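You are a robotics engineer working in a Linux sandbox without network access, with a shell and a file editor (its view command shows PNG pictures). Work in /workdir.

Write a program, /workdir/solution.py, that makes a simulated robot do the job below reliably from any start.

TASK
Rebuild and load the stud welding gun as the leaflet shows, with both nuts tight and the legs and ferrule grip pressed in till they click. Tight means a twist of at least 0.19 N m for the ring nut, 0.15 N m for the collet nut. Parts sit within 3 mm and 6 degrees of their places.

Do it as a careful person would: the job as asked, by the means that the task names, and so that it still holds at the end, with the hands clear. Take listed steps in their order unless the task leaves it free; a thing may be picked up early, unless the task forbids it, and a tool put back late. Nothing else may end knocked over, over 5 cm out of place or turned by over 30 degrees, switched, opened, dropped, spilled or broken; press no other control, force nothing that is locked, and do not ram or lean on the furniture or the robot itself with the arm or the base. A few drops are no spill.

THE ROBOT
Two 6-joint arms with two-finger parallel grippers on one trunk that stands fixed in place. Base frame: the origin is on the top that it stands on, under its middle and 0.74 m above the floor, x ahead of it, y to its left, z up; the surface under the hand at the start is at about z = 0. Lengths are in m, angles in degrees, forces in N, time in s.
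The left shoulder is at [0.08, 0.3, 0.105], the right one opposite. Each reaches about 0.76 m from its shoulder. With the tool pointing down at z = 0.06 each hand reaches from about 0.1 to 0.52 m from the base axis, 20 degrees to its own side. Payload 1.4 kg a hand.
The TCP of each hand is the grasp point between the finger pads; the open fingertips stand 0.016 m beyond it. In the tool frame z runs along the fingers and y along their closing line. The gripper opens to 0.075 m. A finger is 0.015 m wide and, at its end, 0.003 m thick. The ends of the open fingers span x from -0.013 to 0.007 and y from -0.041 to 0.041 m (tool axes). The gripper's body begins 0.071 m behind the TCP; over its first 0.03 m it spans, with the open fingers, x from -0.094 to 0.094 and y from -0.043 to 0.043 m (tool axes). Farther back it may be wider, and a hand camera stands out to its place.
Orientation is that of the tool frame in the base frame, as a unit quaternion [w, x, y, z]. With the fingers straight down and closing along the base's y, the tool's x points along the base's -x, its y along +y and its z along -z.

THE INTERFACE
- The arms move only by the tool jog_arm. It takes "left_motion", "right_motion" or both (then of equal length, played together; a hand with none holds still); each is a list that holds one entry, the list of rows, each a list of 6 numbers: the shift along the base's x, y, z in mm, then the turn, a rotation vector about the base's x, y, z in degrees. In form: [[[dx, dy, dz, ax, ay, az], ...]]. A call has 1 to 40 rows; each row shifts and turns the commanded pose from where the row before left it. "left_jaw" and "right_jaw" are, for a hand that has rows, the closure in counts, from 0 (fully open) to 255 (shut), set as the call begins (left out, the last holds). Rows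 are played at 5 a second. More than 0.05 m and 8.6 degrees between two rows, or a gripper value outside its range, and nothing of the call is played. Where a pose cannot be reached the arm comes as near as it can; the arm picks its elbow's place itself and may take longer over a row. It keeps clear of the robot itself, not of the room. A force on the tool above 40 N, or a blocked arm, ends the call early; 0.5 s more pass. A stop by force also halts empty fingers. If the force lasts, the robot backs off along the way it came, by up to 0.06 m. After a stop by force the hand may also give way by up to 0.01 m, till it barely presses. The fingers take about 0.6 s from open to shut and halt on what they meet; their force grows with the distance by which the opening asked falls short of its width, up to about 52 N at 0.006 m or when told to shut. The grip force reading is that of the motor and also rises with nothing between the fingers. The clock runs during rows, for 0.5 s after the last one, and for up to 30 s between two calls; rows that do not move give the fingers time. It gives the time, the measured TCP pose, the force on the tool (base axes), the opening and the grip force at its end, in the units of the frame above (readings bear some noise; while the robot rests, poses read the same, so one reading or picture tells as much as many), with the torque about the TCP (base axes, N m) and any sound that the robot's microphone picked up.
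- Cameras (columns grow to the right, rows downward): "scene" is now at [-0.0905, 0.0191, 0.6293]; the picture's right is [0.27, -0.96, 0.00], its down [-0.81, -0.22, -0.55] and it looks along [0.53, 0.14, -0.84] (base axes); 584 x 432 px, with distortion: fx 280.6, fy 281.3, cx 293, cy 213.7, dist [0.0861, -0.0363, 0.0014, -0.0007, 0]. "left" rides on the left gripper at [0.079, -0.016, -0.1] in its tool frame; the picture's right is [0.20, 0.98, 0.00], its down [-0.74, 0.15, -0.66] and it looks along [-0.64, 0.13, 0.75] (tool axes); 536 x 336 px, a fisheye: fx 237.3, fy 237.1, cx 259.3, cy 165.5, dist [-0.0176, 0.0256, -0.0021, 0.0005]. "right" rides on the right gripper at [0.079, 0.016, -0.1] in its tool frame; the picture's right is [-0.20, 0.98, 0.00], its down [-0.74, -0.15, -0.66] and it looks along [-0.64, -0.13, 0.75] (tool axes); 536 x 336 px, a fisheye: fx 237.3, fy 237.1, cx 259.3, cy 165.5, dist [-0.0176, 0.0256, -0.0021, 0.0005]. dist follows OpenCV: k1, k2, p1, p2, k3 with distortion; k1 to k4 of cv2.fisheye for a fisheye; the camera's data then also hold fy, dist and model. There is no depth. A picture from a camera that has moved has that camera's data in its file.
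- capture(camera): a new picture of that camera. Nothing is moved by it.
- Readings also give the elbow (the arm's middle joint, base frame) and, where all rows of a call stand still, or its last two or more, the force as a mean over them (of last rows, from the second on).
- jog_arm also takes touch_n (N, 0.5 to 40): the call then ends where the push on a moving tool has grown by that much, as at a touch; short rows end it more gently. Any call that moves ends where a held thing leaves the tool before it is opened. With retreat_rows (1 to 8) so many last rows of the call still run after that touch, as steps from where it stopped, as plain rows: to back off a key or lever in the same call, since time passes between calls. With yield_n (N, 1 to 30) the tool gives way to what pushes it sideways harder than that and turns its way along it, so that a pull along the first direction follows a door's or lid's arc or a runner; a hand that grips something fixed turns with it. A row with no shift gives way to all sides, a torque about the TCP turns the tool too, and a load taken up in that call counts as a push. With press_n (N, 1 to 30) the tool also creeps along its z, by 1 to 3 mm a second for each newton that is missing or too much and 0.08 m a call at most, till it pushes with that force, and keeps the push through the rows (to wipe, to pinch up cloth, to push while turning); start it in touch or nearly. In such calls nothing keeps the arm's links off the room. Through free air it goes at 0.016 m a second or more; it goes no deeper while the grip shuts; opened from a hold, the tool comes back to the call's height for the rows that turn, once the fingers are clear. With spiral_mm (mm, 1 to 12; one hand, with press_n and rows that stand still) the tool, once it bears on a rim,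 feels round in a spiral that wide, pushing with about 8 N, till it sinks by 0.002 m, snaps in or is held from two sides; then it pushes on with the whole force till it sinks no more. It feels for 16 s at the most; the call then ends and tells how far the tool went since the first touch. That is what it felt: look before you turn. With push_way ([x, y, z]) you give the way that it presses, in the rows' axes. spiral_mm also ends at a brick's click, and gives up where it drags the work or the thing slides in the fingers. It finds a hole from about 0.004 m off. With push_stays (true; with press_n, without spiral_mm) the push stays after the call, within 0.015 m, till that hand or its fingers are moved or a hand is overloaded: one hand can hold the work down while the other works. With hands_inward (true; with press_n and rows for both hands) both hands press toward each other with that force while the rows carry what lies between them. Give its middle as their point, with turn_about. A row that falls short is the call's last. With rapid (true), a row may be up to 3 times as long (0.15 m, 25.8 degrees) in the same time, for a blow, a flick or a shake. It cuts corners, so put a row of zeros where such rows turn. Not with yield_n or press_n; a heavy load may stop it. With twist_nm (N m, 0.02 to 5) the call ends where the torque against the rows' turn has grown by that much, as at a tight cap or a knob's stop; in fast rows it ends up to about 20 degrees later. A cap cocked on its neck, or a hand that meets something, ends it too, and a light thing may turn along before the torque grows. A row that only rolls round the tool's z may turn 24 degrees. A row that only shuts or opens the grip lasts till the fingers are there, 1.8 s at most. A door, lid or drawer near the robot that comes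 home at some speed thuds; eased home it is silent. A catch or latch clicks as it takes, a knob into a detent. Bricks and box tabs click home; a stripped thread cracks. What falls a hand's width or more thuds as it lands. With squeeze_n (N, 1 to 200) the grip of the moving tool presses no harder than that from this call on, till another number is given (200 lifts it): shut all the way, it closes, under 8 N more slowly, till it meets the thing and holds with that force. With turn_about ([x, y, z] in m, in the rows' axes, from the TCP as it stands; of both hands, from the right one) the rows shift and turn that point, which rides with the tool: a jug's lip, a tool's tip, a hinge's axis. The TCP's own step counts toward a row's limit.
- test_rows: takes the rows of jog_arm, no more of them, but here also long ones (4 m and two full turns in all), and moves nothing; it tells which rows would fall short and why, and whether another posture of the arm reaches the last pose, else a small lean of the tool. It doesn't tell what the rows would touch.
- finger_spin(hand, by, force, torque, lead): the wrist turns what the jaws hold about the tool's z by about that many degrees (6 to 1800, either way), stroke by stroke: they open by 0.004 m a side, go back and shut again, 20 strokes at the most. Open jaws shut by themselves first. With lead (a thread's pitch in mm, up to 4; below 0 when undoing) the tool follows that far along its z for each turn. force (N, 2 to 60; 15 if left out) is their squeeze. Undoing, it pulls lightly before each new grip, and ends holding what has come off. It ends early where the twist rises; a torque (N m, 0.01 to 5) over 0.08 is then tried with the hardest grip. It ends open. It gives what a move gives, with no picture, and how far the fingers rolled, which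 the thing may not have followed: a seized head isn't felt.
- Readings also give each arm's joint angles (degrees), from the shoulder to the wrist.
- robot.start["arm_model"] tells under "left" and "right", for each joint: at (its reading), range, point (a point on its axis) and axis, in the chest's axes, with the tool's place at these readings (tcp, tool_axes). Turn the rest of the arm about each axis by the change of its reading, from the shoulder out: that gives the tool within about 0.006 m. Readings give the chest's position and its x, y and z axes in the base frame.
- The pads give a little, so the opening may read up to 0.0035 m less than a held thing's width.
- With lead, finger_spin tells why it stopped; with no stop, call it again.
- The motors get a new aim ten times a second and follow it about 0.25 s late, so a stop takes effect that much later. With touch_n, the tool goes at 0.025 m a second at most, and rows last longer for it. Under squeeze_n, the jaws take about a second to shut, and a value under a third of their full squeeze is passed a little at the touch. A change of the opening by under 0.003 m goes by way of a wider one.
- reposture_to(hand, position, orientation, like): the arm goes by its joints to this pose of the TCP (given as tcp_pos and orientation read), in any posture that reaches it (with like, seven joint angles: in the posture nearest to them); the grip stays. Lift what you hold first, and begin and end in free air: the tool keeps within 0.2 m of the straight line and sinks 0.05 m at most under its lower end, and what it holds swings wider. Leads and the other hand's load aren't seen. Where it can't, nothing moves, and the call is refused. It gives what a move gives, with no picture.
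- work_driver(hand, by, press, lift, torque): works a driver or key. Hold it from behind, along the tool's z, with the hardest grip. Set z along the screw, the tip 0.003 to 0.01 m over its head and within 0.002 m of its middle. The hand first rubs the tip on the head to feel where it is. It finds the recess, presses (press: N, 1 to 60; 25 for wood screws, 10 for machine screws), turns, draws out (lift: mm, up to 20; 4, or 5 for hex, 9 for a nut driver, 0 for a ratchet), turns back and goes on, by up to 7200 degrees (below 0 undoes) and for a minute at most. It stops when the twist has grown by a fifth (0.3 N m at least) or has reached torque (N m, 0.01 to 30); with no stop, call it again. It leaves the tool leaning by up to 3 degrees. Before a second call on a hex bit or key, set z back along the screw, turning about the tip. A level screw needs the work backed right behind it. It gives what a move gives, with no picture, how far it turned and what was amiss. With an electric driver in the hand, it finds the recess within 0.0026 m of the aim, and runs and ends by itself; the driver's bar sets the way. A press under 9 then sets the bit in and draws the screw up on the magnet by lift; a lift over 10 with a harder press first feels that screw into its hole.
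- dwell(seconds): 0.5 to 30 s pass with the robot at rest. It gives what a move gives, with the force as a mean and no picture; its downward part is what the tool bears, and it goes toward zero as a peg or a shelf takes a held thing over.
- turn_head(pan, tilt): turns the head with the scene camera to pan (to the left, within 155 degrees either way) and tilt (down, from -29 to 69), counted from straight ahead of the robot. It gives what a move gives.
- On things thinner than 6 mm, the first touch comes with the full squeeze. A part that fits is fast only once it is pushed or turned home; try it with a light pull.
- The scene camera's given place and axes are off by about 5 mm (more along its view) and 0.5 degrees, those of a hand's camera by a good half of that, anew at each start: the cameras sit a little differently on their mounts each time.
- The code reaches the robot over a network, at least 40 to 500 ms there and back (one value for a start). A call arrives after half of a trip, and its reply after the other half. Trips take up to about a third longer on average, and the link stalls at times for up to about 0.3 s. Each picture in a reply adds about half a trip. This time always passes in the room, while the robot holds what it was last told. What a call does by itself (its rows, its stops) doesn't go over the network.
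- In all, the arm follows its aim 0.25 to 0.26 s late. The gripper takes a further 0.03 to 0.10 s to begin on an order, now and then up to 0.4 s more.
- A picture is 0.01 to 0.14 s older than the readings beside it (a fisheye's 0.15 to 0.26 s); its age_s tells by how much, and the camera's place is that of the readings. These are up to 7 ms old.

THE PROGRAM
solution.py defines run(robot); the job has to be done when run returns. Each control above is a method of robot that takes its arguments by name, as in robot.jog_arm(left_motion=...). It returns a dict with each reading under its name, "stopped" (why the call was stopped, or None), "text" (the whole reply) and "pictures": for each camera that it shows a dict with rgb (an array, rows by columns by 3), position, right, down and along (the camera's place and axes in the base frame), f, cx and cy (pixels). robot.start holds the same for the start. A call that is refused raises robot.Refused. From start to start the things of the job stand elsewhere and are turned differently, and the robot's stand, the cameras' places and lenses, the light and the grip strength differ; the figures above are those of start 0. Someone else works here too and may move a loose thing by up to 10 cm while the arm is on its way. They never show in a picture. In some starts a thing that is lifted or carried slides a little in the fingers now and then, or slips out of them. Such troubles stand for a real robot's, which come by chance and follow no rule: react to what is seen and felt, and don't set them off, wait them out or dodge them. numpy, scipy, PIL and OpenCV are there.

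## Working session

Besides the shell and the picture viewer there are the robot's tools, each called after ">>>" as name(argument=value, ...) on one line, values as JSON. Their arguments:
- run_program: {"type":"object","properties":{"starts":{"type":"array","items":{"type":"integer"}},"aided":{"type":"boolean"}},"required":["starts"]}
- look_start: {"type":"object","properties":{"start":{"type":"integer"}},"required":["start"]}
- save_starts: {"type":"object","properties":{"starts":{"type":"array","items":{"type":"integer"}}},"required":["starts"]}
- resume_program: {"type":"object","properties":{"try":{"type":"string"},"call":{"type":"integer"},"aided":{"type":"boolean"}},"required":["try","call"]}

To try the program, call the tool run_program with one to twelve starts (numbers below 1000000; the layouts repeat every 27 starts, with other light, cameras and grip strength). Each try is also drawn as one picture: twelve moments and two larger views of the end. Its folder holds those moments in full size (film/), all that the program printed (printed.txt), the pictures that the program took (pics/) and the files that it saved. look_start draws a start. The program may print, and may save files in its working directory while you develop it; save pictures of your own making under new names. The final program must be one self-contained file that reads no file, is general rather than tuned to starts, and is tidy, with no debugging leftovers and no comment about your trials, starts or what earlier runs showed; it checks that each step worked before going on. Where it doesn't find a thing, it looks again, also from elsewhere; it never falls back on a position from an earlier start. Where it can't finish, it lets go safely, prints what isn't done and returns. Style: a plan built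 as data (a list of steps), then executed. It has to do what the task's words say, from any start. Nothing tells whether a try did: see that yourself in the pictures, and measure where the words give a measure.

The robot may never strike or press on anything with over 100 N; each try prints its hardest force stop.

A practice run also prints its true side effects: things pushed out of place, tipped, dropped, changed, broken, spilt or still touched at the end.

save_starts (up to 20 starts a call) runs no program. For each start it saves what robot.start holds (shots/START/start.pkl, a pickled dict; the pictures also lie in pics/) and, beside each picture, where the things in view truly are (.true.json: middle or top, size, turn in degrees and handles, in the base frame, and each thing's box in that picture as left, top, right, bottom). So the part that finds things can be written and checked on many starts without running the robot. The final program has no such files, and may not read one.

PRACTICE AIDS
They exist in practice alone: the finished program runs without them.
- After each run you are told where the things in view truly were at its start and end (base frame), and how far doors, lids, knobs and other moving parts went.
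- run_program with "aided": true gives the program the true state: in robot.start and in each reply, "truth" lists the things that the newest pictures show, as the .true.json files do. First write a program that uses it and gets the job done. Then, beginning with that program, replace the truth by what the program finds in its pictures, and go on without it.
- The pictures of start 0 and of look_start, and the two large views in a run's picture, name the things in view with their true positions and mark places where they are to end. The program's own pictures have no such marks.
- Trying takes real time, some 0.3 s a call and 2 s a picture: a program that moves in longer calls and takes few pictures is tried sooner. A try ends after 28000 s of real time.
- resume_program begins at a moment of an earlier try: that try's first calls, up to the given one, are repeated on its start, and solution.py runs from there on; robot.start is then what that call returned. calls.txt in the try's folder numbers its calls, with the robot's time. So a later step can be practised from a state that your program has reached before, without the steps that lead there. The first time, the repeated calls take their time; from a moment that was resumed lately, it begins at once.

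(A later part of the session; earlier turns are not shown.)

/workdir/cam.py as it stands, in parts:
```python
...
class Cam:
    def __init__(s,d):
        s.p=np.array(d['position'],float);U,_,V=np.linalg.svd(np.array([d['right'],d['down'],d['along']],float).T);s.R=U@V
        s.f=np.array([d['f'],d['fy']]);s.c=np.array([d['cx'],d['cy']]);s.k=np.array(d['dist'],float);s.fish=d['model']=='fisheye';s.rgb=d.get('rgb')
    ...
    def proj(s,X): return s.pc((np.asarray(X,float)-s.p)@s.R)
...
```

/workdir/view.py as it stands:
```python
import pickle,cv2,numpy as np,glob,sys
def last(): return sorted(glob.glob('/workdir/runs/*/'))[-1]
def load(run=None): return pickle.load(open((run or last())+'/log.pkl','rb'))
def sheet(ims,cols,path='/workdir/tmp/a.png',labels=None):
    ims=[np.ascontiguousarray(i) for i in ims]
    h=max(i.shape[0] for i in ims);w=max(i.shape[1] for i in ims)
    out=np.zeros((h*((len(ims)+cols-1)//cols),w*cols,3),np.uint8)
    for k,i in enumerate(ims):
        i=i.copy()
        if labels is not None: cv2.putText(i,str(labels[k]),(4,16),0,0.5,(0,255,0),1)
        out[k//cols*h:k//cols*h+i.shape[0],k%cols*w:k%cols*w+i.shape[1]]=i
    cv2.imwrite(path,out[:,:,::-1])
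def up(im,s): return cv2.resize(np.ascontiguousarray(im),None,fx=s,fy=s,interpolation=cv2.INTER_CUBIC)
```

>>> run_program(starts=[14], aided=true)

```text
start 14: the program ran to its end; ended at 194 s after 148 calls; force stops 0; side effects: none; picture: runs/006_start14/film.png
truly, at the start (base frame, m): plunge spring middle [0.152, 0.125, 0.011], turned 104.0 degrees; gun piston middle [0.226, 0.306, 0.029], turned -44.0 degrees; dust bellows middle [0.328, 0.258, 0.011], turned -129.0 degrees; stud collet middle [0.329, -0.117, 0.019], turned -42.0 degrees; long weld stud middle [0.38, -0.145, 0.029], turned -90.0 degrees; foot plate middle [0.232, -0.088, 0.006], turned -7.0 degrees; ceramic ferrule middle [0.185, -0.023, 0.008], turned -165.0 degrees; ring nut middle [0.24, 0.252, 0.008], turned -91.0 degrees; collet nut middle [0.232, 0.466, 0.008], turned 163.0 degrees; gun leg middle [0.38, -0.195, 0.063], turned -90.0 degrees; gun leg middle [0.38, -0.245, 0.063], turned -90.0 degrees; ferrule grip middle [0.3, -0.347, 0.01], turned -8.0 degrees; leaflet middle [0.556, 0.392, 0.133], turned -75.0 degrees
truly, at the end (base frame, m): plunge spring middle [0.152, 0.125, 0.011], turned 104.0 degrees; gun piston middle [0.226, 0.306, 0.029], turned -44.0 degrees; dust bellows middle [0.328, 0.258, 0.011], turned -129.0 degrees; stud collet middle [0.329, -0.117, 0.019], turned -42.0 degrees; long weld stud middle [0.382, -0.145, 0.029], turned -101.0 degrees; foot plate middle [0.232, -0.088, 0.006], turned -7.0 degrees; ceramic ferrule middle [0.185, -0.023, 0.008], turned -165.0 degrees; ring nut middle [0.24, 0.252, 0.008], turned -91.0 degrees; collet nut middle [0.232, 0.466, 0.008], turned 163.0 degrees; gun leg middle [0.38,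 -0.195, 0.063], turned -90.0 degrees; gun leg middle [0.38, -0.245, 0.063], turned -90.0 degrees; ferrule grip middle [0.3, -0.347, 0.01], turned -8.0 degrees; leaflet middle [0.556, 0.392, 0.133], turned -75.0 degrees
, 0.03] w 0.0751 0.2  {'left_mean force': [-0.36, -1.26, -0.17], 'right_mean force': [-1.02, 1.98, -0.97]}
r t 30.1 cmd [ 0.2  -0.6   0.14] err [-1.2 -0.3  2.2] [-0.9  0.   0.4] dq [ 0.05 -0.83  0.52 -0.52 -0.43  0.37] F [0.0, 2.1, -2.0] T [-0.04, 0.01, 0.03] w 0.0748 0.0  {'left_mean force': [-0.5, -1.2, -0.52], 'right_mean force': [-0.85, 1.89, -0.77]}
0 0.0748
r t 32.5 cmd [ 0.2  -0.6   0.14] err [-1.3  0.   2. ] [-0.4  0.2  0.3] dq [ 0.03 -0.32 -0.04  0.12 -0.39  0.29] F [-0.7, 1.9, -0.6] T [-0.02, 0.07, 0.04] w 0.0601 0.0  {'left_mean force': [-0.27, -1.28, -0.52], 'right_mean force': [-1.05, 2.48, -1.18]}
50 0.0601
r t 35.1 cmd [ 0.2  -0.6   0.14] err [-1.2  0.   2.1] [-0.4  0.2  0.3] dq [ 0.04 -0.31 -0.08  0.15 -0.39  0.28] F [-1.2, 1.6, -1.5] T [-0.06, 0.03, -0.02] w 0.0462 0.0  {'left_mean force': [-0.3, -1.05, -0.45], 'right_mean force': [-1.1, 2.2, -0.8]}
100 0.0462
r t 37.6 cmd [ 0.2  -0.6   0.14] err [-1.1  0.   2.2] [-0.4  0.2  0.2] dq [ 0.04 -0.3  -0.13  0.18 -0.39  0.13] F [-2.4, 2.2, -1.5] T [-0.03, -0.03, 0.04] w 0.031 0.0  {'left_mean force': [-0.37, -1.15, -0.82], 'right_mean force': [-0.97, 2.4, -0.98]}
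150 0.031
r t 40.1 cmd [ 0.2  -0.6   0.14] err [-1.   0.2  1.9] [-0.4  0.2  0.3] dq [ 0.08 -0.34  0.01  0.09 -0.39  0.24] F [-1.5, 2.5, -1.3] T [-0.02, -0.01, 0.01] w 0.0162 0.0  {'left_mean force': [-0.37, -1.06, -0.57], 'right_mean force': [-1.11, 2.3, -1.22]}
200 0.0162
r t 42.6 cmd [ 0.2  -0.6   0.14] err [-0.9  0.1  2. ] [-0.4  0.2  0.2] dq [ 0.07 -0.3  -0.07  0.13 -0.39  0.09] F [-0.6, 3.0, -1.0] T [-0.03, 0.01, 0.03] w 0.008 0.1  {'left_mean force': [-0.24, -1.19, -0.24], 'right_mean force': [-1.14, 2.23, -1.46]}
230 0.008
r t 45.1 cmd [ 0.2  -0.6   0.14] err [-0.7  0.   1.9] [-0.4  0.2  0.2] dq [ 0.09 -0.26 -0.1   0.12 -0.39  0.07] F [-1.4, 2.0, -1.0] T [-0.04, -0.02, 0.0] w 0.0 40.7  {'left_mean force': [-0.3, -1.03, -0.31], 'right_mean force': [-0.67, 1.32, -0.47]}
255 0.0
r t 47.2 cmd [ 0.2  -0.6   0.14] err [-1.  -0.1  2. ] [-0.4  0.2  0.1] dq [ 0.03 -0.27 -0.12  0.14 -0.39  0.03] F [-0.1, 1.8, -0.7] T [-0.02, -0.02, 0.0] w 0.0745 0.0  {'left_mean force': [-0.27, -1.07, -0.42], 'right_mean force': [-0.95, 1.27, -0.87]}
l t 57.8 cmd [0.256  0.3071 0.083 ] err [0.1 0.7 0.6] [0.1 3.2 0.1] dq [ 0.03  3.48 -2.47  2.17  0.2  -0.03] F [1.2, -0.9, 1.3] T [0.02, 0.04, -0.01] w 0.0751 0.0  {'left hand out of reach, approached as far as the arm can': "row 3 (row 3: the arm would meet the robot's body; short by 0.0 m and 3.0 degrees)"}
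```

```bash
cd /workdir; python3 -c "
from view import *
from cam import *
P=[x for x in load() if x[0]=='pic']
T={t['name']:np.array(t['centre']) for t in json.load(open('shots/14/pics/000_scene.true.json'))['things']}
ims=[]
for p in P[15:]:
    c=Cam(p[3]);u=c.proj(T[p[2]]);d=np.linalg.norm(c.p-T[p[2]])
    h=int({'foot plate':.065,'gun piston':.045}.get(p[2],.034)*237/d)
    ims.append(cv2.resize(cv2.getRectSubPix(p[3]['rgb'],(2*h,2*h),tuple(map(float,u)))[::-1,::-1],(290,290),interpolation=cv2.INTER_CUBIC))
sheet(ims[:24],6);sheet(ims[24:],6,'tmp/b.png')
sheet([P[i][3]['rgb'][::-1,::-1] for i in (1,3,5,7,8,12)],3,'tmp/c.png')
"
```

```text
(no output)
```

View /workdir/tmp/a.png

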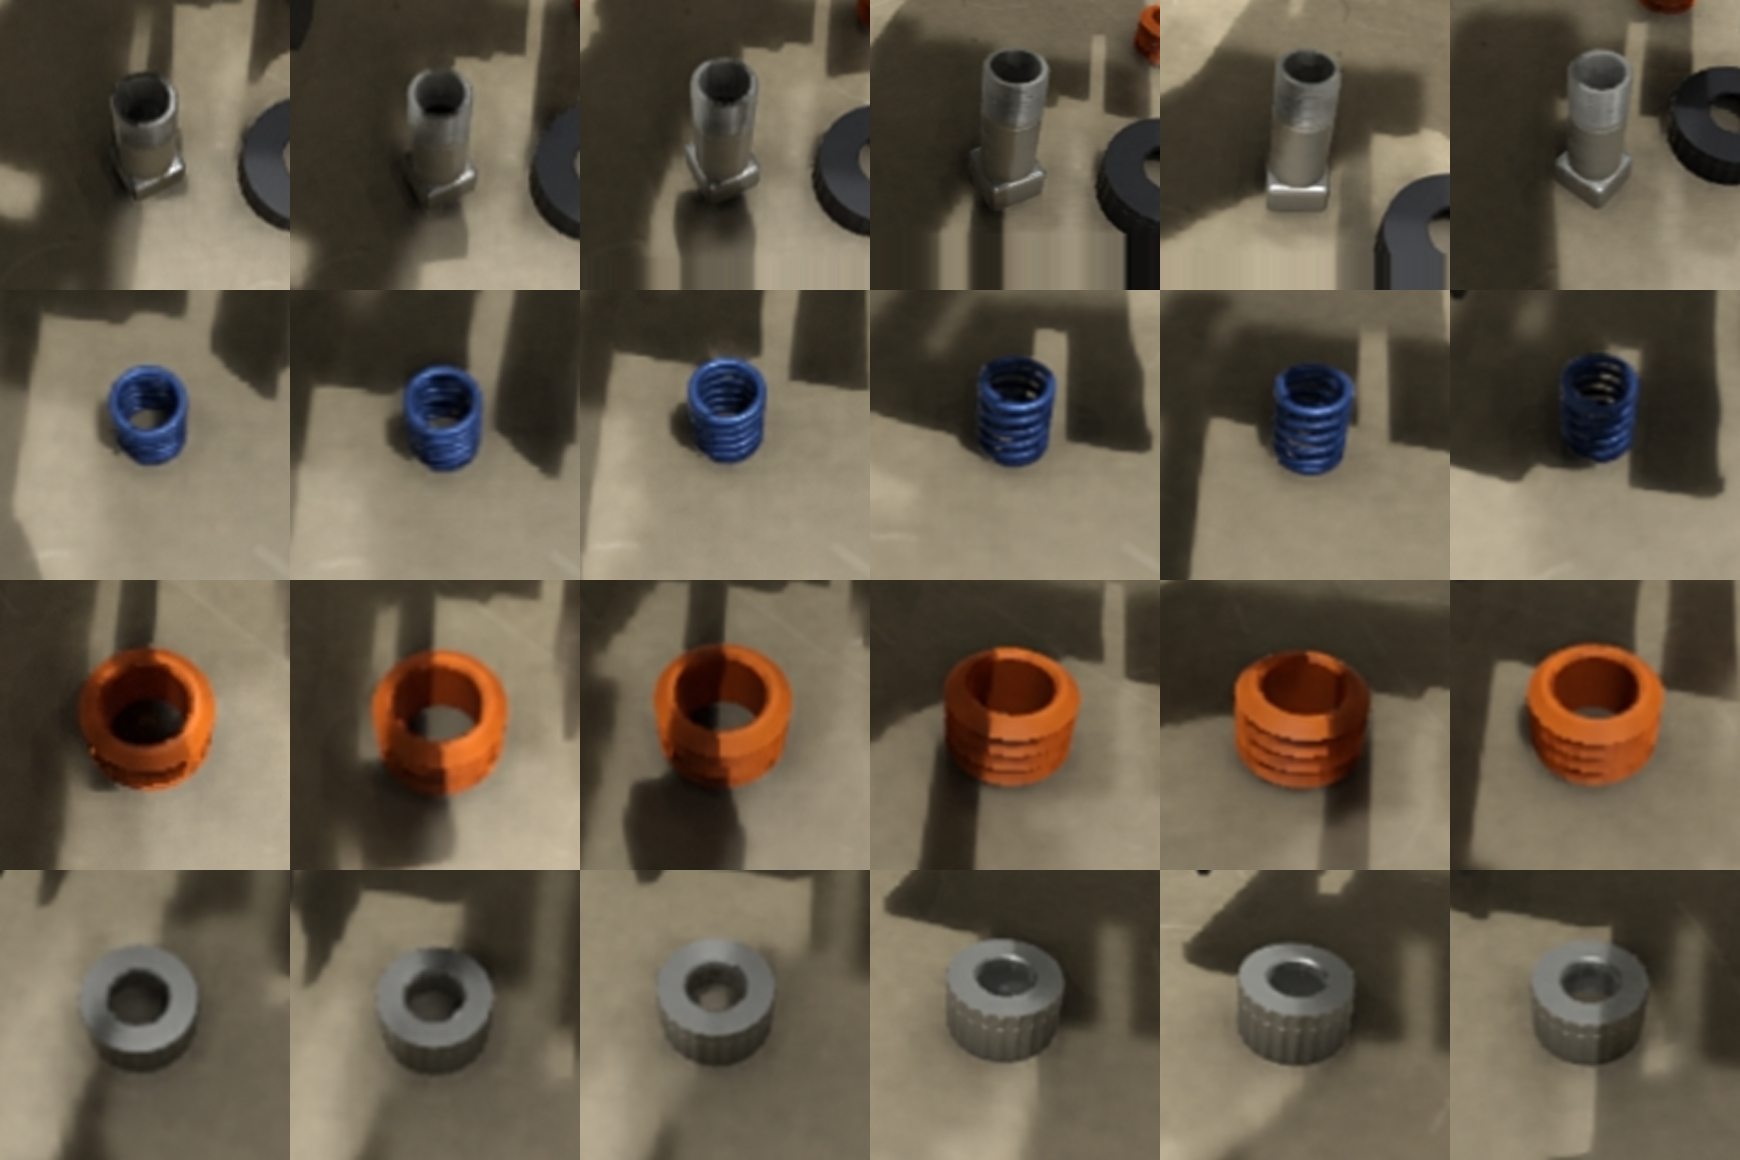

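View /workdir/tmp/b.png

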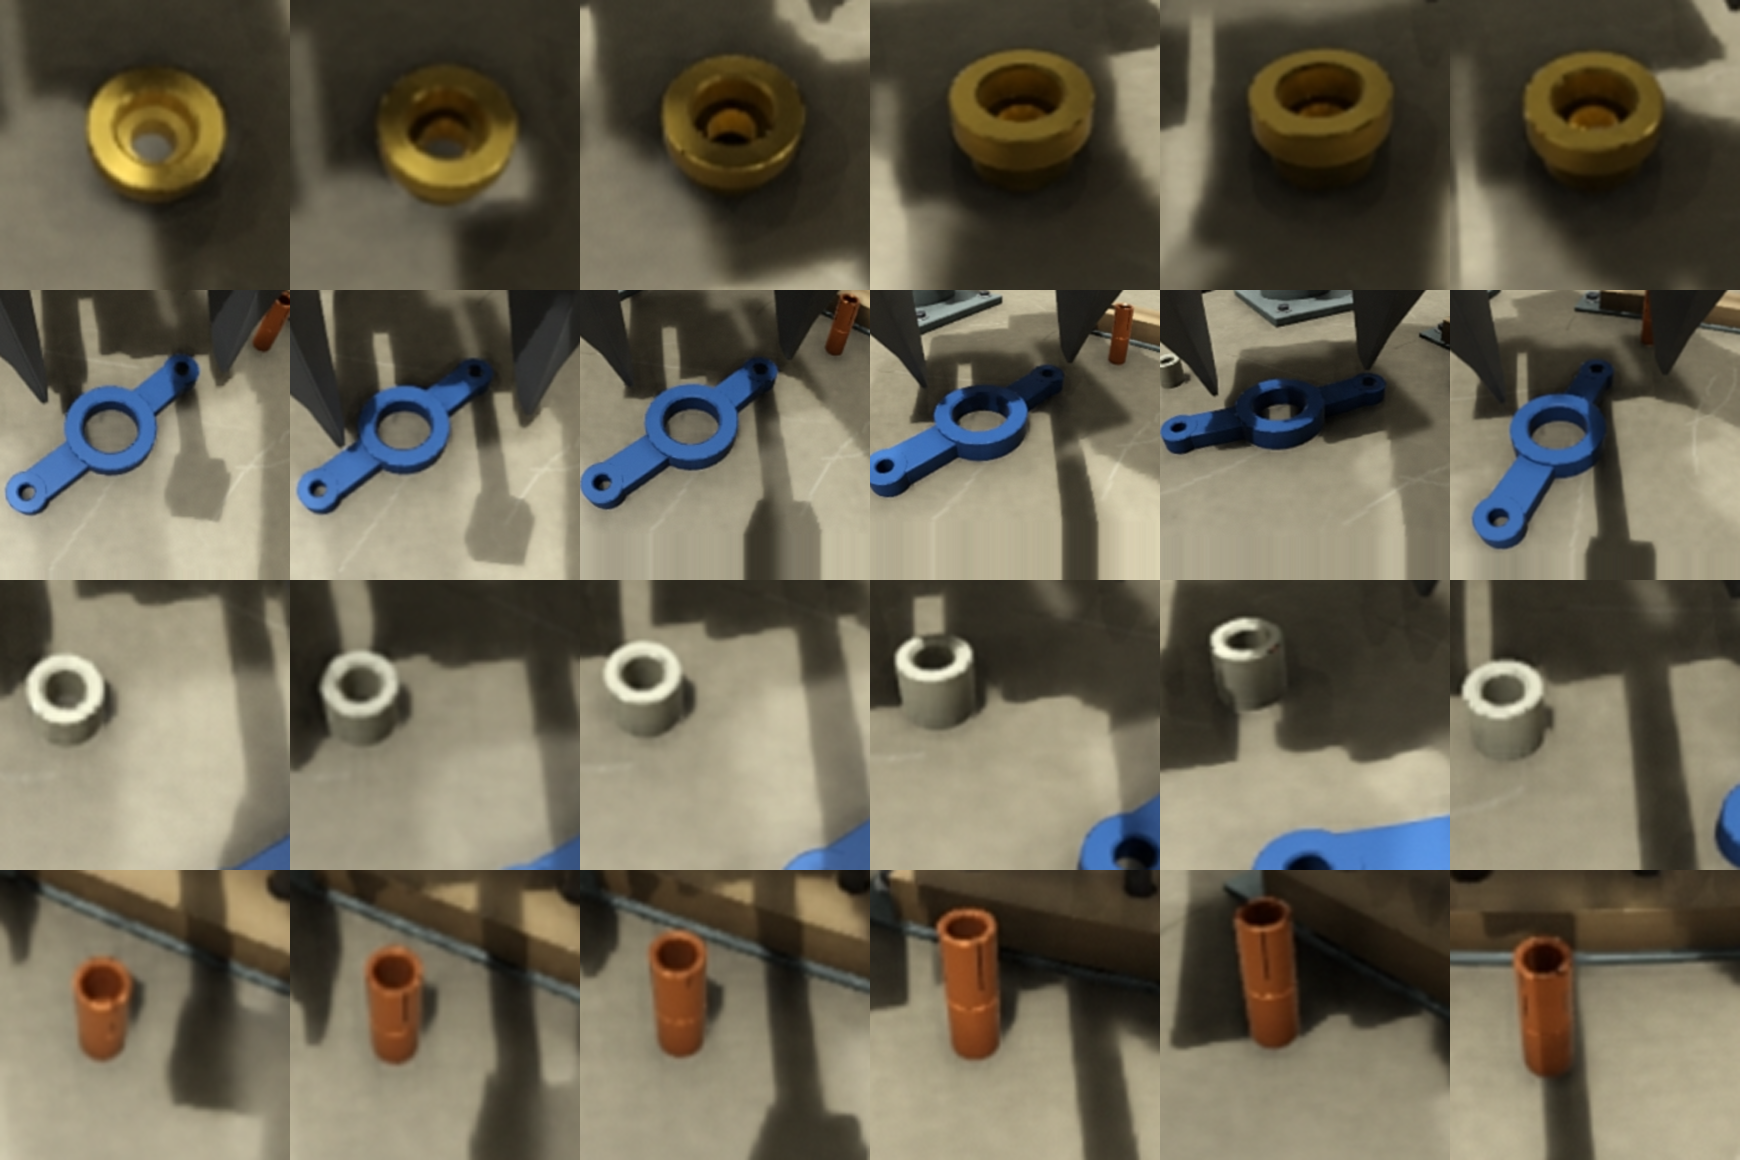

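View /workdir/tmp/c.png

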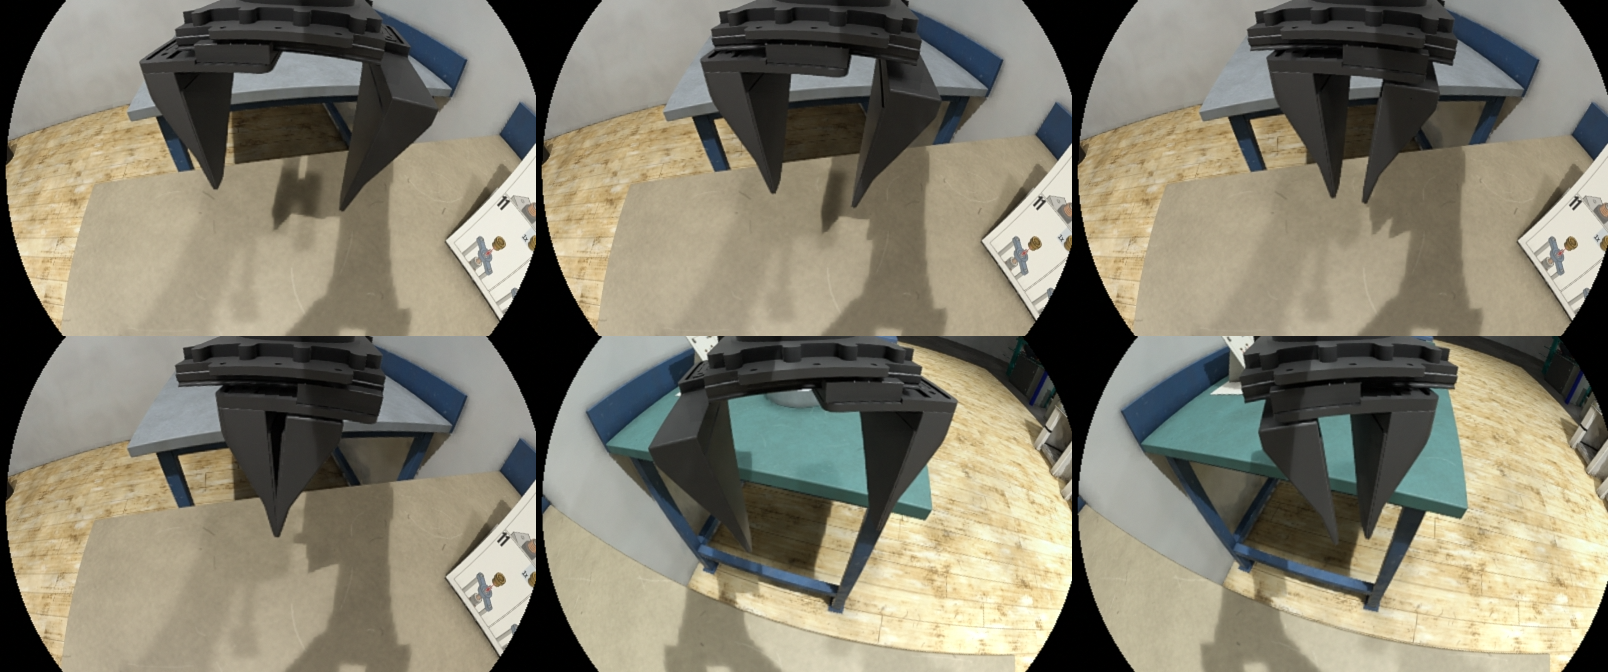

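```bash
cd /workdir; mkdir -p src; cat > src/geo.py <<'EOF'
import cv2
import numpy as np
from scipy.spatial import ConvexHull
from scipy.spatial.transform import Rotation

# ---------------------------------------------------------------- poses (mm, degrees)

RAD = np.pi / 180
UP = np.array([0.0, 0.0, 1.0])


def norm(v):
    return float(np.linalg.norm(v))


def unit(v):
    v = np.asarray(v, float)
    return v / (np.linalg.norm(v, axis=-1, keepdims=True) + 1e-12)


def wrap(angle, period=360.0):
    return (angle + period / 2) % period - period / 2


def bearing(v):
    return float(np.arctan2(v[1], v[0]) / RAD)


def rot(vector):
    return cv2.Rodrigues(np.asarray(vector, float) * RAD)[0]


def rotvec(R):
    return Rotation.from_matrix(R[:3, :3]).as_rotvec() / RAD


def rot_x(a):
    return rot([a, 0, 0])


def rot_y(a):
    return rot([0, a, 0])


def rot_z(a):
    return rot([0, 0, a])


def pose(p=(0, 0, 0), R=None):
    T = np.eye(4)
    T[:3, 3] = p
    if R is not None:
        T[:3, :3] = R
    return T


def inv(T):
    return pose(-T[:3, :3].T @ T[:3, 3], T[:3, :3].T)


def apply(T, points):
    return np.asarray(points, float) @ T[:3, :3].T + T[:3, 3]


def twist(d):
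    """The pose for a shift d[:3] and a rotation vector d[3:]."""
    return pose(d[:3], rot(d[3:]))


def untwist(T):
    return np.concatenate([T[:3, 3], rotvec(T)])


def shifted(T, v):
    return pose(T[:3, 3] + v, T[:3, :3])


def turned(T, vector, about):
    R = rot(vector)
    return pose(about + R @ (T[:3, 3] - about), R @ T[:3, :3])


def lean(T):
    """The angle between a pose's z and the vertical."""
    return float(np.arccos(np.clip(T[2, 2], -1, 1)) / RAD)


# ---------------------------------------------------------------- shapes

SKIN = 0.35


class Lathe:
    """A solid of revolution about a vertical axis; the profile runs anticlockwise in (r, z)."""

    def __init__(self, profile, at=(0, 0), rims=None, sides=None):
        self.profile = np.array(profile, float)
        self.at = np.array([*at, 0.0])
        count = len(profile)
        self.rims = [i for i in (range(count) if rims is None else rims) if profile[i][0] > 0]
        self.sides = list(range(count) if sides is None else sides)
        self.radius = self.profile[:, 0].max()
        self.low, self.high = self.profile[:, 1].min(), self.profile[:, 1].max()
        self.table = None

    def curves(self, eye):
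        found = [("ring", self.at + [0, 0, z], r) for r, z in self.profile[self.rims]]
        d = eye - self.at
        far, way = np.hypot(d[0], d[1]) + 1e-6, np.arctan2(d[1], d[0])
        for i in self.sides:
            (r0, z0), (r1, z1) = self.profile[i], self.profile[(i + 1) % len(self.profile)]
            if z1 > z0 and r0 > 0:
                cos = np.clip((r0 + (d[2] - z0) * (r1 - r0) / (z1 - z0)) / far, -1, 1)
                for a in way + np.arccos(cos) * np.array([1, -1]):
                    e = np.array([np.cos(a), np.sin(a), 0])
                    found.append(("line" if abs(cos) < 1 else "none",
                                  self.at + r0 * e + z0 * UP, self.at + r1 * e + z1 * UP))
        return found

    def hides(self, points, eye):
        if self.table is None:
            outline = self.profile - [0, self.low]
            outline[outline[:, 0] <= 0, 0] = -2
            table = np.zeros((int((self.high - self.low) * 8) + 17, int(self.radius * 8) + 26), np.uint8)
            cv2.fillPoly(table, [np.round(outline * 8 + [16, 8]).astype(np.int32)], 1)
            self.table = cv2.distanceTransform(table, cv2.DIST_L2, 3) > SKIN * 8 + 0.5
        p, d = points - self.at, unit(eye - points)
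        a = d[:, 0] ** 2 + d[:, 1] ** 2 + 1e-9
        b = (p[:, :2] * d[:, :2]).sum(1)
        root = np.sqrt(np.maximum(b * b - a * ((p[:, :2] ** 2).sum(1) - self.radius ** 2), 0))
        ends = (np.array([self.low, self.high]) - p[:, 2:]) / (d[:, 2:] + 1e-9)
        near = np.maximum(np.maximum((-b - root) / a, ends.min(1)), 0)
        far = np.minimum(np.minimum((-b + root) / a, ends.max(1)), np.linalg.norm(eye - points, axis=1))
        hidden = np.zeros(len(points), bool)
        i = np.flatnonzero(far > near)
        t = near[i, None] + (far - near)[i, None] * np.linspace(0, 1, 28)
        q = p[i, None] + d[i, None] * t[..., None]
        row = np.round((q[..., 2] - self.low) * 8 + 8).astype(int)
        hidden[i] = self.table[row, np.round(np.hypot(q[..., 0], q[..., 1]) * 8 + 16).astype(int)].any(1)
        return hidden


class Hull:
    """A convex solid; edges are the corner pairs that show in pictures (by default all creases)."""

    def __init__(self, corners, edges=None):
        self.corners = np.array(corners, float)
        hull = ConvexHull(self.corners)
        self.planes = np.unique(hull.equations.round(5), axis=0)
        if edges is None:
            edges = sorted({tuple(sorted(set(hull.simplices[i]) & set(hull.simplices[j])))
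                            for i, near in enumerate(hull.neighbors) for j in near
                            if hull.equations[i, :3] @ hull.equations[j, :3] < 0.95})
        self.edges = edges

    def curves(self, eye):
        return [("line", self.corners[i], self.corners[j]) for i, j in self.edges]

    def hides(self, points, eye):
        height = points @ self.planes[:, :3].T + self.planes[:, 3] + SKIN
        rise = (eye - points) @ self.planes[:, :3].T + 1e-9
        t = -height / rise
        return np.where(rise < 0, t, 0).max(1).clip(0) < np.where(rise > 0, t, 1).min(1).clip(None, 1)


class Mark:
    """Edges that lie on the surface of a solid."""

    def __init__(self, *curves):
        self.lines = [(kind, np.array(a, float), np.array(b, float)) for kind, a, b in curves]

    def curves(self, eye):
        return self.lines

    def hides(self, points, eye):
        return np.zeros(len(points), bool)


def box(x, y, z, edges=None):
    return Hull([(a, b, c) for a in x for b in y for c in z], edges)


def tube(inner, outer, low, high, at=(0, 0), **shown):
    return Lathe([(inner, low), (outer, low), (outer, high), (inner, high)], at, **shown)


def edge_points(shape, eye, spacing, counts=None):
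    """Points on the edges of a shape (a list of solids) seen from eye, their tangents and curves."""
    curves = [c for solid in shape for c in solid.curves(eye)]
    if counts is None:
        counts = [0 if kind == "none" else
                  int(max(6, 2 * np.pi * b / spacing) if kind == "ring" else norm(b - a) / spacing)
                  for kind, a, b in curves]
    points, tangents = [], []
    for (kind, a, b), n in zip(curves, counts):
        t = (np.arange(n) + 0.5) / max(n, 1)
        if kind == "ring":
            c, s = np.cos(2 * np.pi * t), np.sin(2 * np.pi * t)
            points.append(a + b * np.stack([c, s, 0 * t], 1))
            tangents.append(np.stack([-s, c, 0 * t], 1))
        else:
            points.append(a + (b - a) * t[:, None])
            tangents.append(np.tile(unit(b - a), (n, 1)))
    return np.concatenate(points), np.concatenate(tangents), np.repeat(np.arange(len(counts)), counts)


def hidden(points, bodies):
    """Which points (camera frame) lie behind one of the bodies, given as (shape, pose in camera)."""
    mask = np.zeros(len(points), bool)
    for shape, T in bodies:
        back = inv(T)
        local = apply(back, points)
        for solid in shape:
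            left = np.flatnonzero(~mask)
            mask[left] = solid.hides(local[left], back[:3, 3])
    return mask


# ---------------------------------------------------------------- pictures

class Picture:
    def __init__(self, data):
        u, _, v = np.linalg.svd(np.array([data["right"], data["down"], data["along"]], float).T)
        self.given = pose(np.array(data["position"]) * 1000, u @ v)
        self.rgb = np.ascontiguousarray(data["rgb"])
        self.f = np.array([data["f"], data.get("fy", data["f"])], float)
        self.c = np.array([data["cx"], data["cy"]], float)
        self.k = np.array([*data.get("dist", ()), 0, 0, 0, 0, 0], float)
        self.fisheye = data.get("model") == "fisheye"
        self.size = np.array(self.rgb.shape[1::-1])
        root = np.sqrt(self.rgb.astype(np.float32) + 12) * 20
        mix = np.array([[0.3, 0.5, 0.2], [1.1, -1.1, 0], [0.5, 0.5, -1.0]], np.float32)
        self.tones = cv2.GaussianBlur(root @ mix.T, (0, 0), 0.55)

    def project(self, points):
        X, k = np.asarray(points, float), self.k
        if self.fisheye:
            r = np.hypot(X[..., 0], X[..., 1]) + 1e-9
            t = np.arctan2(r, X[..., 2]).clip(0, 1.6)
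            s = t * t
            m = X[..., :2] * (t * (1 + s * (k[0] + s * (k[1] + s * (k[2] + s * k[3])))) / r)[..., None]
        else:
            x, y = (np.moveaxis(X[..., :2], -1, 0) / np.maximum(X[..., 2], 1e-3)).clip(-1.6, 1.6)
            s = x * x + y * y
            g = 1 + s * (k[0] + s * (k[1] + s * k[4]))
            m = np.stack([x * g + 2 * k[2] * x * y + k[3] * (s + 2 * x * x),
                          y * g + k[2] * (s + 2 * y * y) + 2 * k[3] * x * y], -1)
        return m * self.f + self.c

    def ray(self, pixels):
        aim = (np.asarray(pixels, float) - self.c) / self.f
        m = aim.copy()
        for _ in range(12):
            r = np.linalg.norm(m, axis=-1, keepdims=True) + 1e-9
            d = np.concatenate([m * np.sin(r) / r, np.cos(r)] if self.fisheye else [m, np.ones_like(r)], -1)
            m = m + aim - (self.project(d) - self.c) / self.f
        return unit(d)

    def shows(self, pixels, border=4):
        inside = ((pixels >= border) & (pixels <= self.size - 1 - border)).all(-1)
        if self.fisheye:
            inside &= np.linalg.norm(pixels - self.c, axis=-1) < 258 - border
        return inside

    def sample(self, pixels, image=None):
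        image = self.tones if image is None else image
        grid = np.asarray(pixels, np.float32).reshape(len(pixels), -1, 2)
        values = cv2.remap(image, grid, None, cv2.INTER_LINEAR, borderMode=cv2.BORDER_REPLICATE)
        return values.reshape(pixels.shape[:-1] + image.shape[2:])

    def edges_across(self, pixels, normals, reach):
        """Offsets along each normal and the strength of the edge peaks found there (0 where none)."""
        steps = np.arange(-reach - 1.5, reach + 1.6, 0.5)
        along = normals[:, ::-1] * [1, -1]
        line = pixels[:, None] + normals[:, None] * steps[:, None]
        tones = sum(self.sample(line + along[:, None] * s) for s in (-1.0, 0.0, 1.0)) / 3
        slope = np.linalg.norm(tones[:, 2:] - tones[:, :-2], axis=2)
        a, b, c = slope[:, :-2], slope[:, 1:-1], slope[:, 2:]
        offsets = steps[2:-2] + 0.25 * ((c - a) / np.maximum(2 * b - a - c, 1e-6)).clip(-1, 1)
        return offsets, np.where((b > a) & (b >= c), b, 0)


class Outline:
    """The edge points of one shape that a picture shows, given its pose T in the camera."""

    def __init__(self, picture, shape, T, bodies=(), spacing=2.0):
        self.picture = picture
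        eye = inv(T)[:3, 3]
        points, tangents, curve = edge_points(shape, eye, spacing * norm(eye) / picture.f[0])
        self.points, self.tangents = points, tangents
        X = apply(T, points)
        keep = (X[:, 2] > 10) & picture.shows(picture.project(X))
        keep &= np.abs((unit(X) * (tangents @ T[:3, :3].T)).sum(1)) < 0.95
        keep[keep] = ~hidden(X[keep], [(shape, T), *bodies])
        self.kept, self.all_curves = keep, curve
        self.points, self.tangents, self.curve = points[keep], tangents[keep], curve[keep]

    def __len__(self):
        return len(self.points)

    def project(self, T):
        pixels = self.picture.project(apply(T, self.points))
        along = unit(self.picture.project(apply(T, self.points + 0.05 * self.tangents)) - pixels)
        return pixels, along[:, ::-1] * [1, -1]

    def jacobian(self, T, pixels, normals):
        """How far each point moves across its edge for a twist of the shape in its own frame."""
        X = apply(T, self.points)
        g = np.stack([((self.picture.project(X + 0.01 * T[:3, i]) - pixels) * normals).sum(1) * 100
                      for i in range(3)], 1)
        return np.hstack([g, np.cross(self.points, g) * RAD])

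    def match(self, pixels, normals, spread):
        """For each point the offset to its likeliest edge, and how much that is to be trusted."""
        offsets, strength = self.picture.edges_across(pixels, normals, float(np.ceil(2.5 * spread)))
        clear = strength ** 2 / (strength ** 2 + 6.0 ** 2)
        likely = clear * strength ** 0.3 * np.exp(-0.5 * (offsets / spread) ** 2)
        rows, best = np.arange(len(pixels)), likely.argmax(1)
        found = offsets[rows, best]
        trust = clear[rows, best] * np.exp(-0.5 * (found / spread) ** 2)
        return found, trust * likely[rows, best] / (likely.sum(1) + 1e-9)
EOF
cat > dev.py <<'EOF'
import sys,json,pickle,glob
sys.path.insert(0,'/workdir/src');sys.path.insert(0,'/workdir')
from geo import *
from view import *
np.set_printoptions(precision=2,suppress=True,linewidth=170)
def truth(s): 
    T={}
    for t in json.load(open(f'/workdir/shots/{s}/pics/000_scene.true.json'))['things']:
        n=t['name']
        if n in T: n+='2'
        T[n]=pose([t['centre'][0]*1000,t['centre'][1]*1000,t['foot_top_z'][0]*1000],rot_z(t['yaw']))
    st=T['long weld stud'];T['rack']=pose(st[:3,3]*[1,1,0],st[:3,:3]@rot_z(90));T['gun']=T['rack']@pose([-50,245,0])
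    return T
def start(s): return pickle.load(open(f'/workdir/shots/{s}/start.pkl','rb'))
def overlay(pic,pts,scale=4,centre=None,half=None,out=None,flip=None,gain=1):
    allp=np.concatenate([p for p in pts if len(p)]) if centre is None else None
    if centre is None:
        lo,hi=allp.min(0),allp.max(0);centre=(lo+hi)/2;half=(hi-lo).max()/2*1.1+6
    if np.isscalar(half): half=(half,half)
    if out is not None: scale=out/(2*half[0])
    W,H=int(2*half[0]*scale),int(2*half[1]*scale);s=-scale if (pic.fisheye if flip is None else flip) else scale
    M=np.array([[s,0,W/2-s*centre[0]],[0,s,H/2-s*centre[1]]])
    im=cv2.warpAffine(pic.rgb,M,(W,H),flags=cv2.INTER_CUBIC)
    if gain!=1: im=(255*(im/255.)**(1/gain)).astype(np.uint8)
    cols=[(0,255,0),(255,0,255),(0,255,255),(255,255,0),(255,0,0)]
    for k,p in enumerate(pts):
        for u in (p@M[:,:2].T+M[:,2] if len(p) else []):
            cv2.circle(im,(int(u[0]*16),int(u[1]*16)),14,cols[k%5],-1,cv2.LINE_AA,4)
    return im
def fit6(pic,shape,T,bodies=(),prior=None,spreads=(5,4,3,2,1.5,1,.8,.7),spacing=2):
    T0=T;L=np.diag(1/np.array(prior if prior is not None else [20,20,20,6,6,6.])**2)
    for k,s in enumerate(spreads):
        if k%2==0: o=Outline(pic,shape,T,bodies,spacing)
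        if len(o)<5: return T,0,o
        for _ in range(2):
            u,n=o.project(T);J=o.jacobian(T,u,n);r,w=o.match(u,n,s);W=w/(s*s)
            d=np.linalg.solve(J.T@(J*W[:,None])+L,J.T@(W*r)-L@untwist(inv(T0)@T));T=T@twist(d)
    return T,w.mean(),o
def slide(pic,o,T,reach=30):
    u,n=o.project(T);g=cv2.GaussianBlur(pic.tones,(0,0),0.9)
    gx=cv2.Sobel(g,cv2.CV_32F,1,0)/8;gy=cv2.Sobel(g,cv2.CV_32F,0,1)/8
    xx,xy,yy=(gx*gx).sum(2),(gx*gy).sum(2),(gy*gy).sum(2);F=np.dstack([xx-yy,2*xy])/(xx+yy+16)[...,None]
    S=np.stack(np.meshgrid(*[np.arange(-reach,reach+1.)]*2),-1).reshape(-1,2)
    v=pic.sample(u[:,None]+S,F);sc=(v[...,0]*(n[:,0]**2-n[:,1]**2)[:,None]+v[...,1]*(2*n[:,0]*n[:,1])[:,None]).mean(0)
    b=S[sc.argmax()];c=u.mean(0);r0,r1=pic.ray(c),pic.ray(c+b)
    return pose(R=rot(np.cross(r0,r1)/RAD))@T,sc.max()
EOF
cat > tmp/gun0.py <<'EOF'
from dev import *
G=dict(bx=27,by=60,bz=113,bz0=88,hy=46,hr=5.5,br=17.5,bh=124,sq=10.5,px=54,py=70,ph=7,sx=43,sy=60,sr=5,sh=10,cr=38,ch=24,rr=28,hw=14,hx=138,hz0=25,hz1=58,hz2=45,hz3=78)
def gun(G):
    g=type('o',(),G)
    q=g.sq;c=[(q,q),(-q,q),(-q,-q),(q,-q)]
    return [box((-g.bx,g.bx),(-g.by,g.by),(g.bz0,g.bz)),tube(0,g.br,g.bz,g.bh),
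      Mark(*[('ring',(0,s*g.hy,g.bz),g.hr) for s in(1,-1)],*[('line',(*c[i],g.bh),(*c[i-1],g.bh)) for i in range(4)]),
      box((-g.px,g.px),(-g.py,g.py),(0,g.ph)),tube(0,g.cr,g.ph,g.ch),tube(0,g.rr,g.ch,g.bz0),
      *[tube(0,g.sr,g.ph,g.sh,(a*g.sx,b*g.sy)) for a in(1,-1) for b in (1,-1)],
      Hull([(x,y,z) for y in(-g.hw,g.hw) for x,z in((20,g.hz2),(20,g.hz3),(g.hx,g.hz0),(g.hx,g.hz1))])]
if __name__=='__main__':
  P=[x for x in load('runs/005_start6') if x[0]=='pic'];T=truth(6);ims=[]
  for i in (1,3,6,17,18,20,21,25,26):
    pic=Picture(P[i][3]);M=inv(pic.given)@T['gun'];sh=gun(G)
    M,sc=slide(pic,Outline(pic,sh,M),M)
    M,q,o=fit6(pic,sh,M);print(i,q,untwist(inv(pic.given)@T['gun']@inv(M)))
    ims.append(overlay(pic,[o.project(M)[0]],out=560))
  sheet(ims,3)
EOF
PYTHONPATH=. python3 tmp/gun0.py
```

```text
Traceback (most recent call last):
  File "/workdir/tmp/gun0.py", line 1, in <module>
    from dev import *
  File "/workdir/dev.py", line 3, in <module>
    from geo import *
  File "/workdir/src/geo.py", line 1, in <module>
    import cv2
ModuleNotFoundError: No module named 'cv2'
```

View /workdir/tmp/a.png

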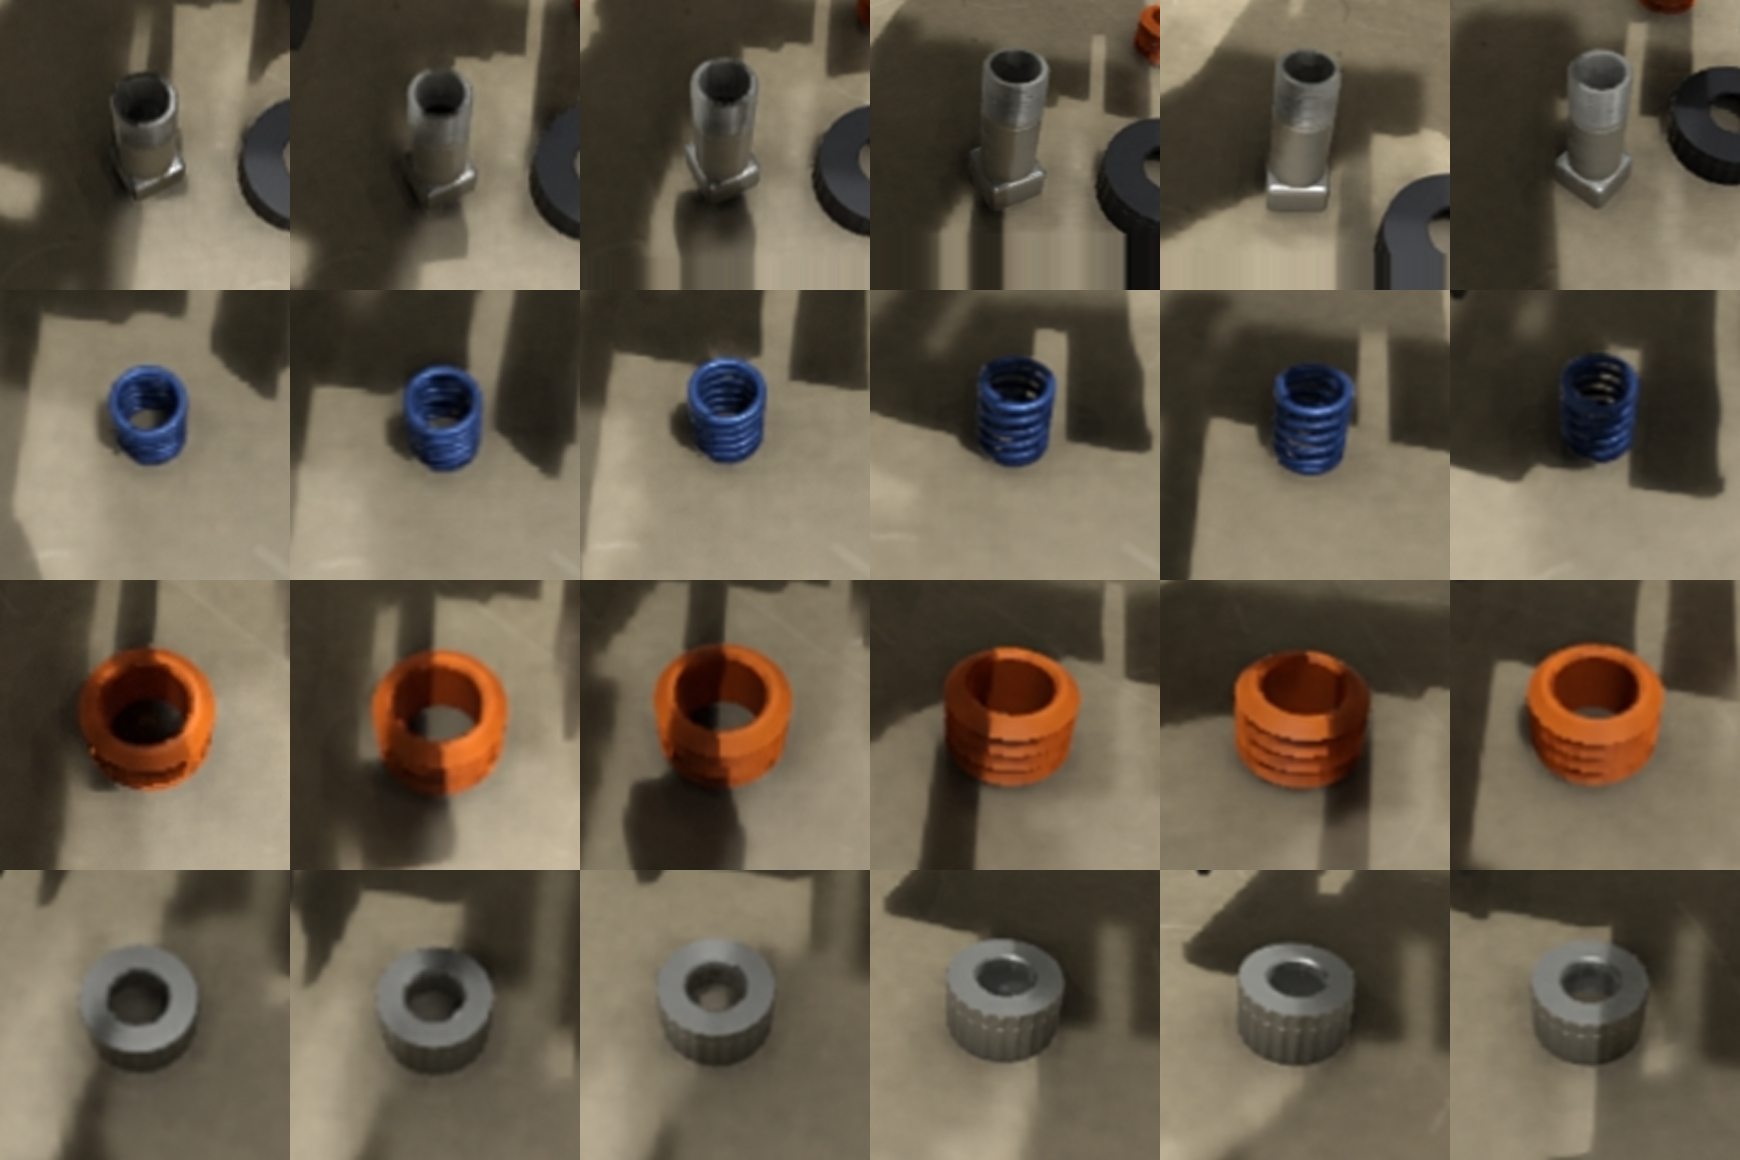

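```bash
cd /workdir; echo $PYTHONPATH; cat > py <<'EOF'
#!/bin/bash
PYTHONPATH=$PYTHONPATH:/workdir:/workdir/src:/workdir/tmp exec python3 "$@"
EOF
chmod +x py; ./py tmp/gun0.py
```

```text
1 0.4437727328263247 [-0.89 -7.17  0.36 -2.44 -2.73  0.95]
3 0.5069792851311036 [-4.44 -9.09 -4.67 -2.85 -1.65  2.39]
6 0.22219693791490208 [-0.04  8.69  5.37  3.87 -1.38  1.39]
17 0.32885956001899896 [ 9.36  5.84  7.68  2.23 -4.61  0.78]
18 0.43805002096906615 [ 0.73  0.43 -1.2  -1.6  -3.05  4.15]
20 0.4649962827193258 [-3.19 -2.68 -2.83 -1.82 -1.9   2.62]
21 0.33020664144747885 [-8.27  6.4   1.98  0.66 -0.91  2.76]
25 0.5119762297113076 [-11.06   1.62   3.3   -1.41  -0.6    2.32]
26 0.458660621173042 [-5.89  1.5  -2.25 -1.76 -2.62  2.11]
```

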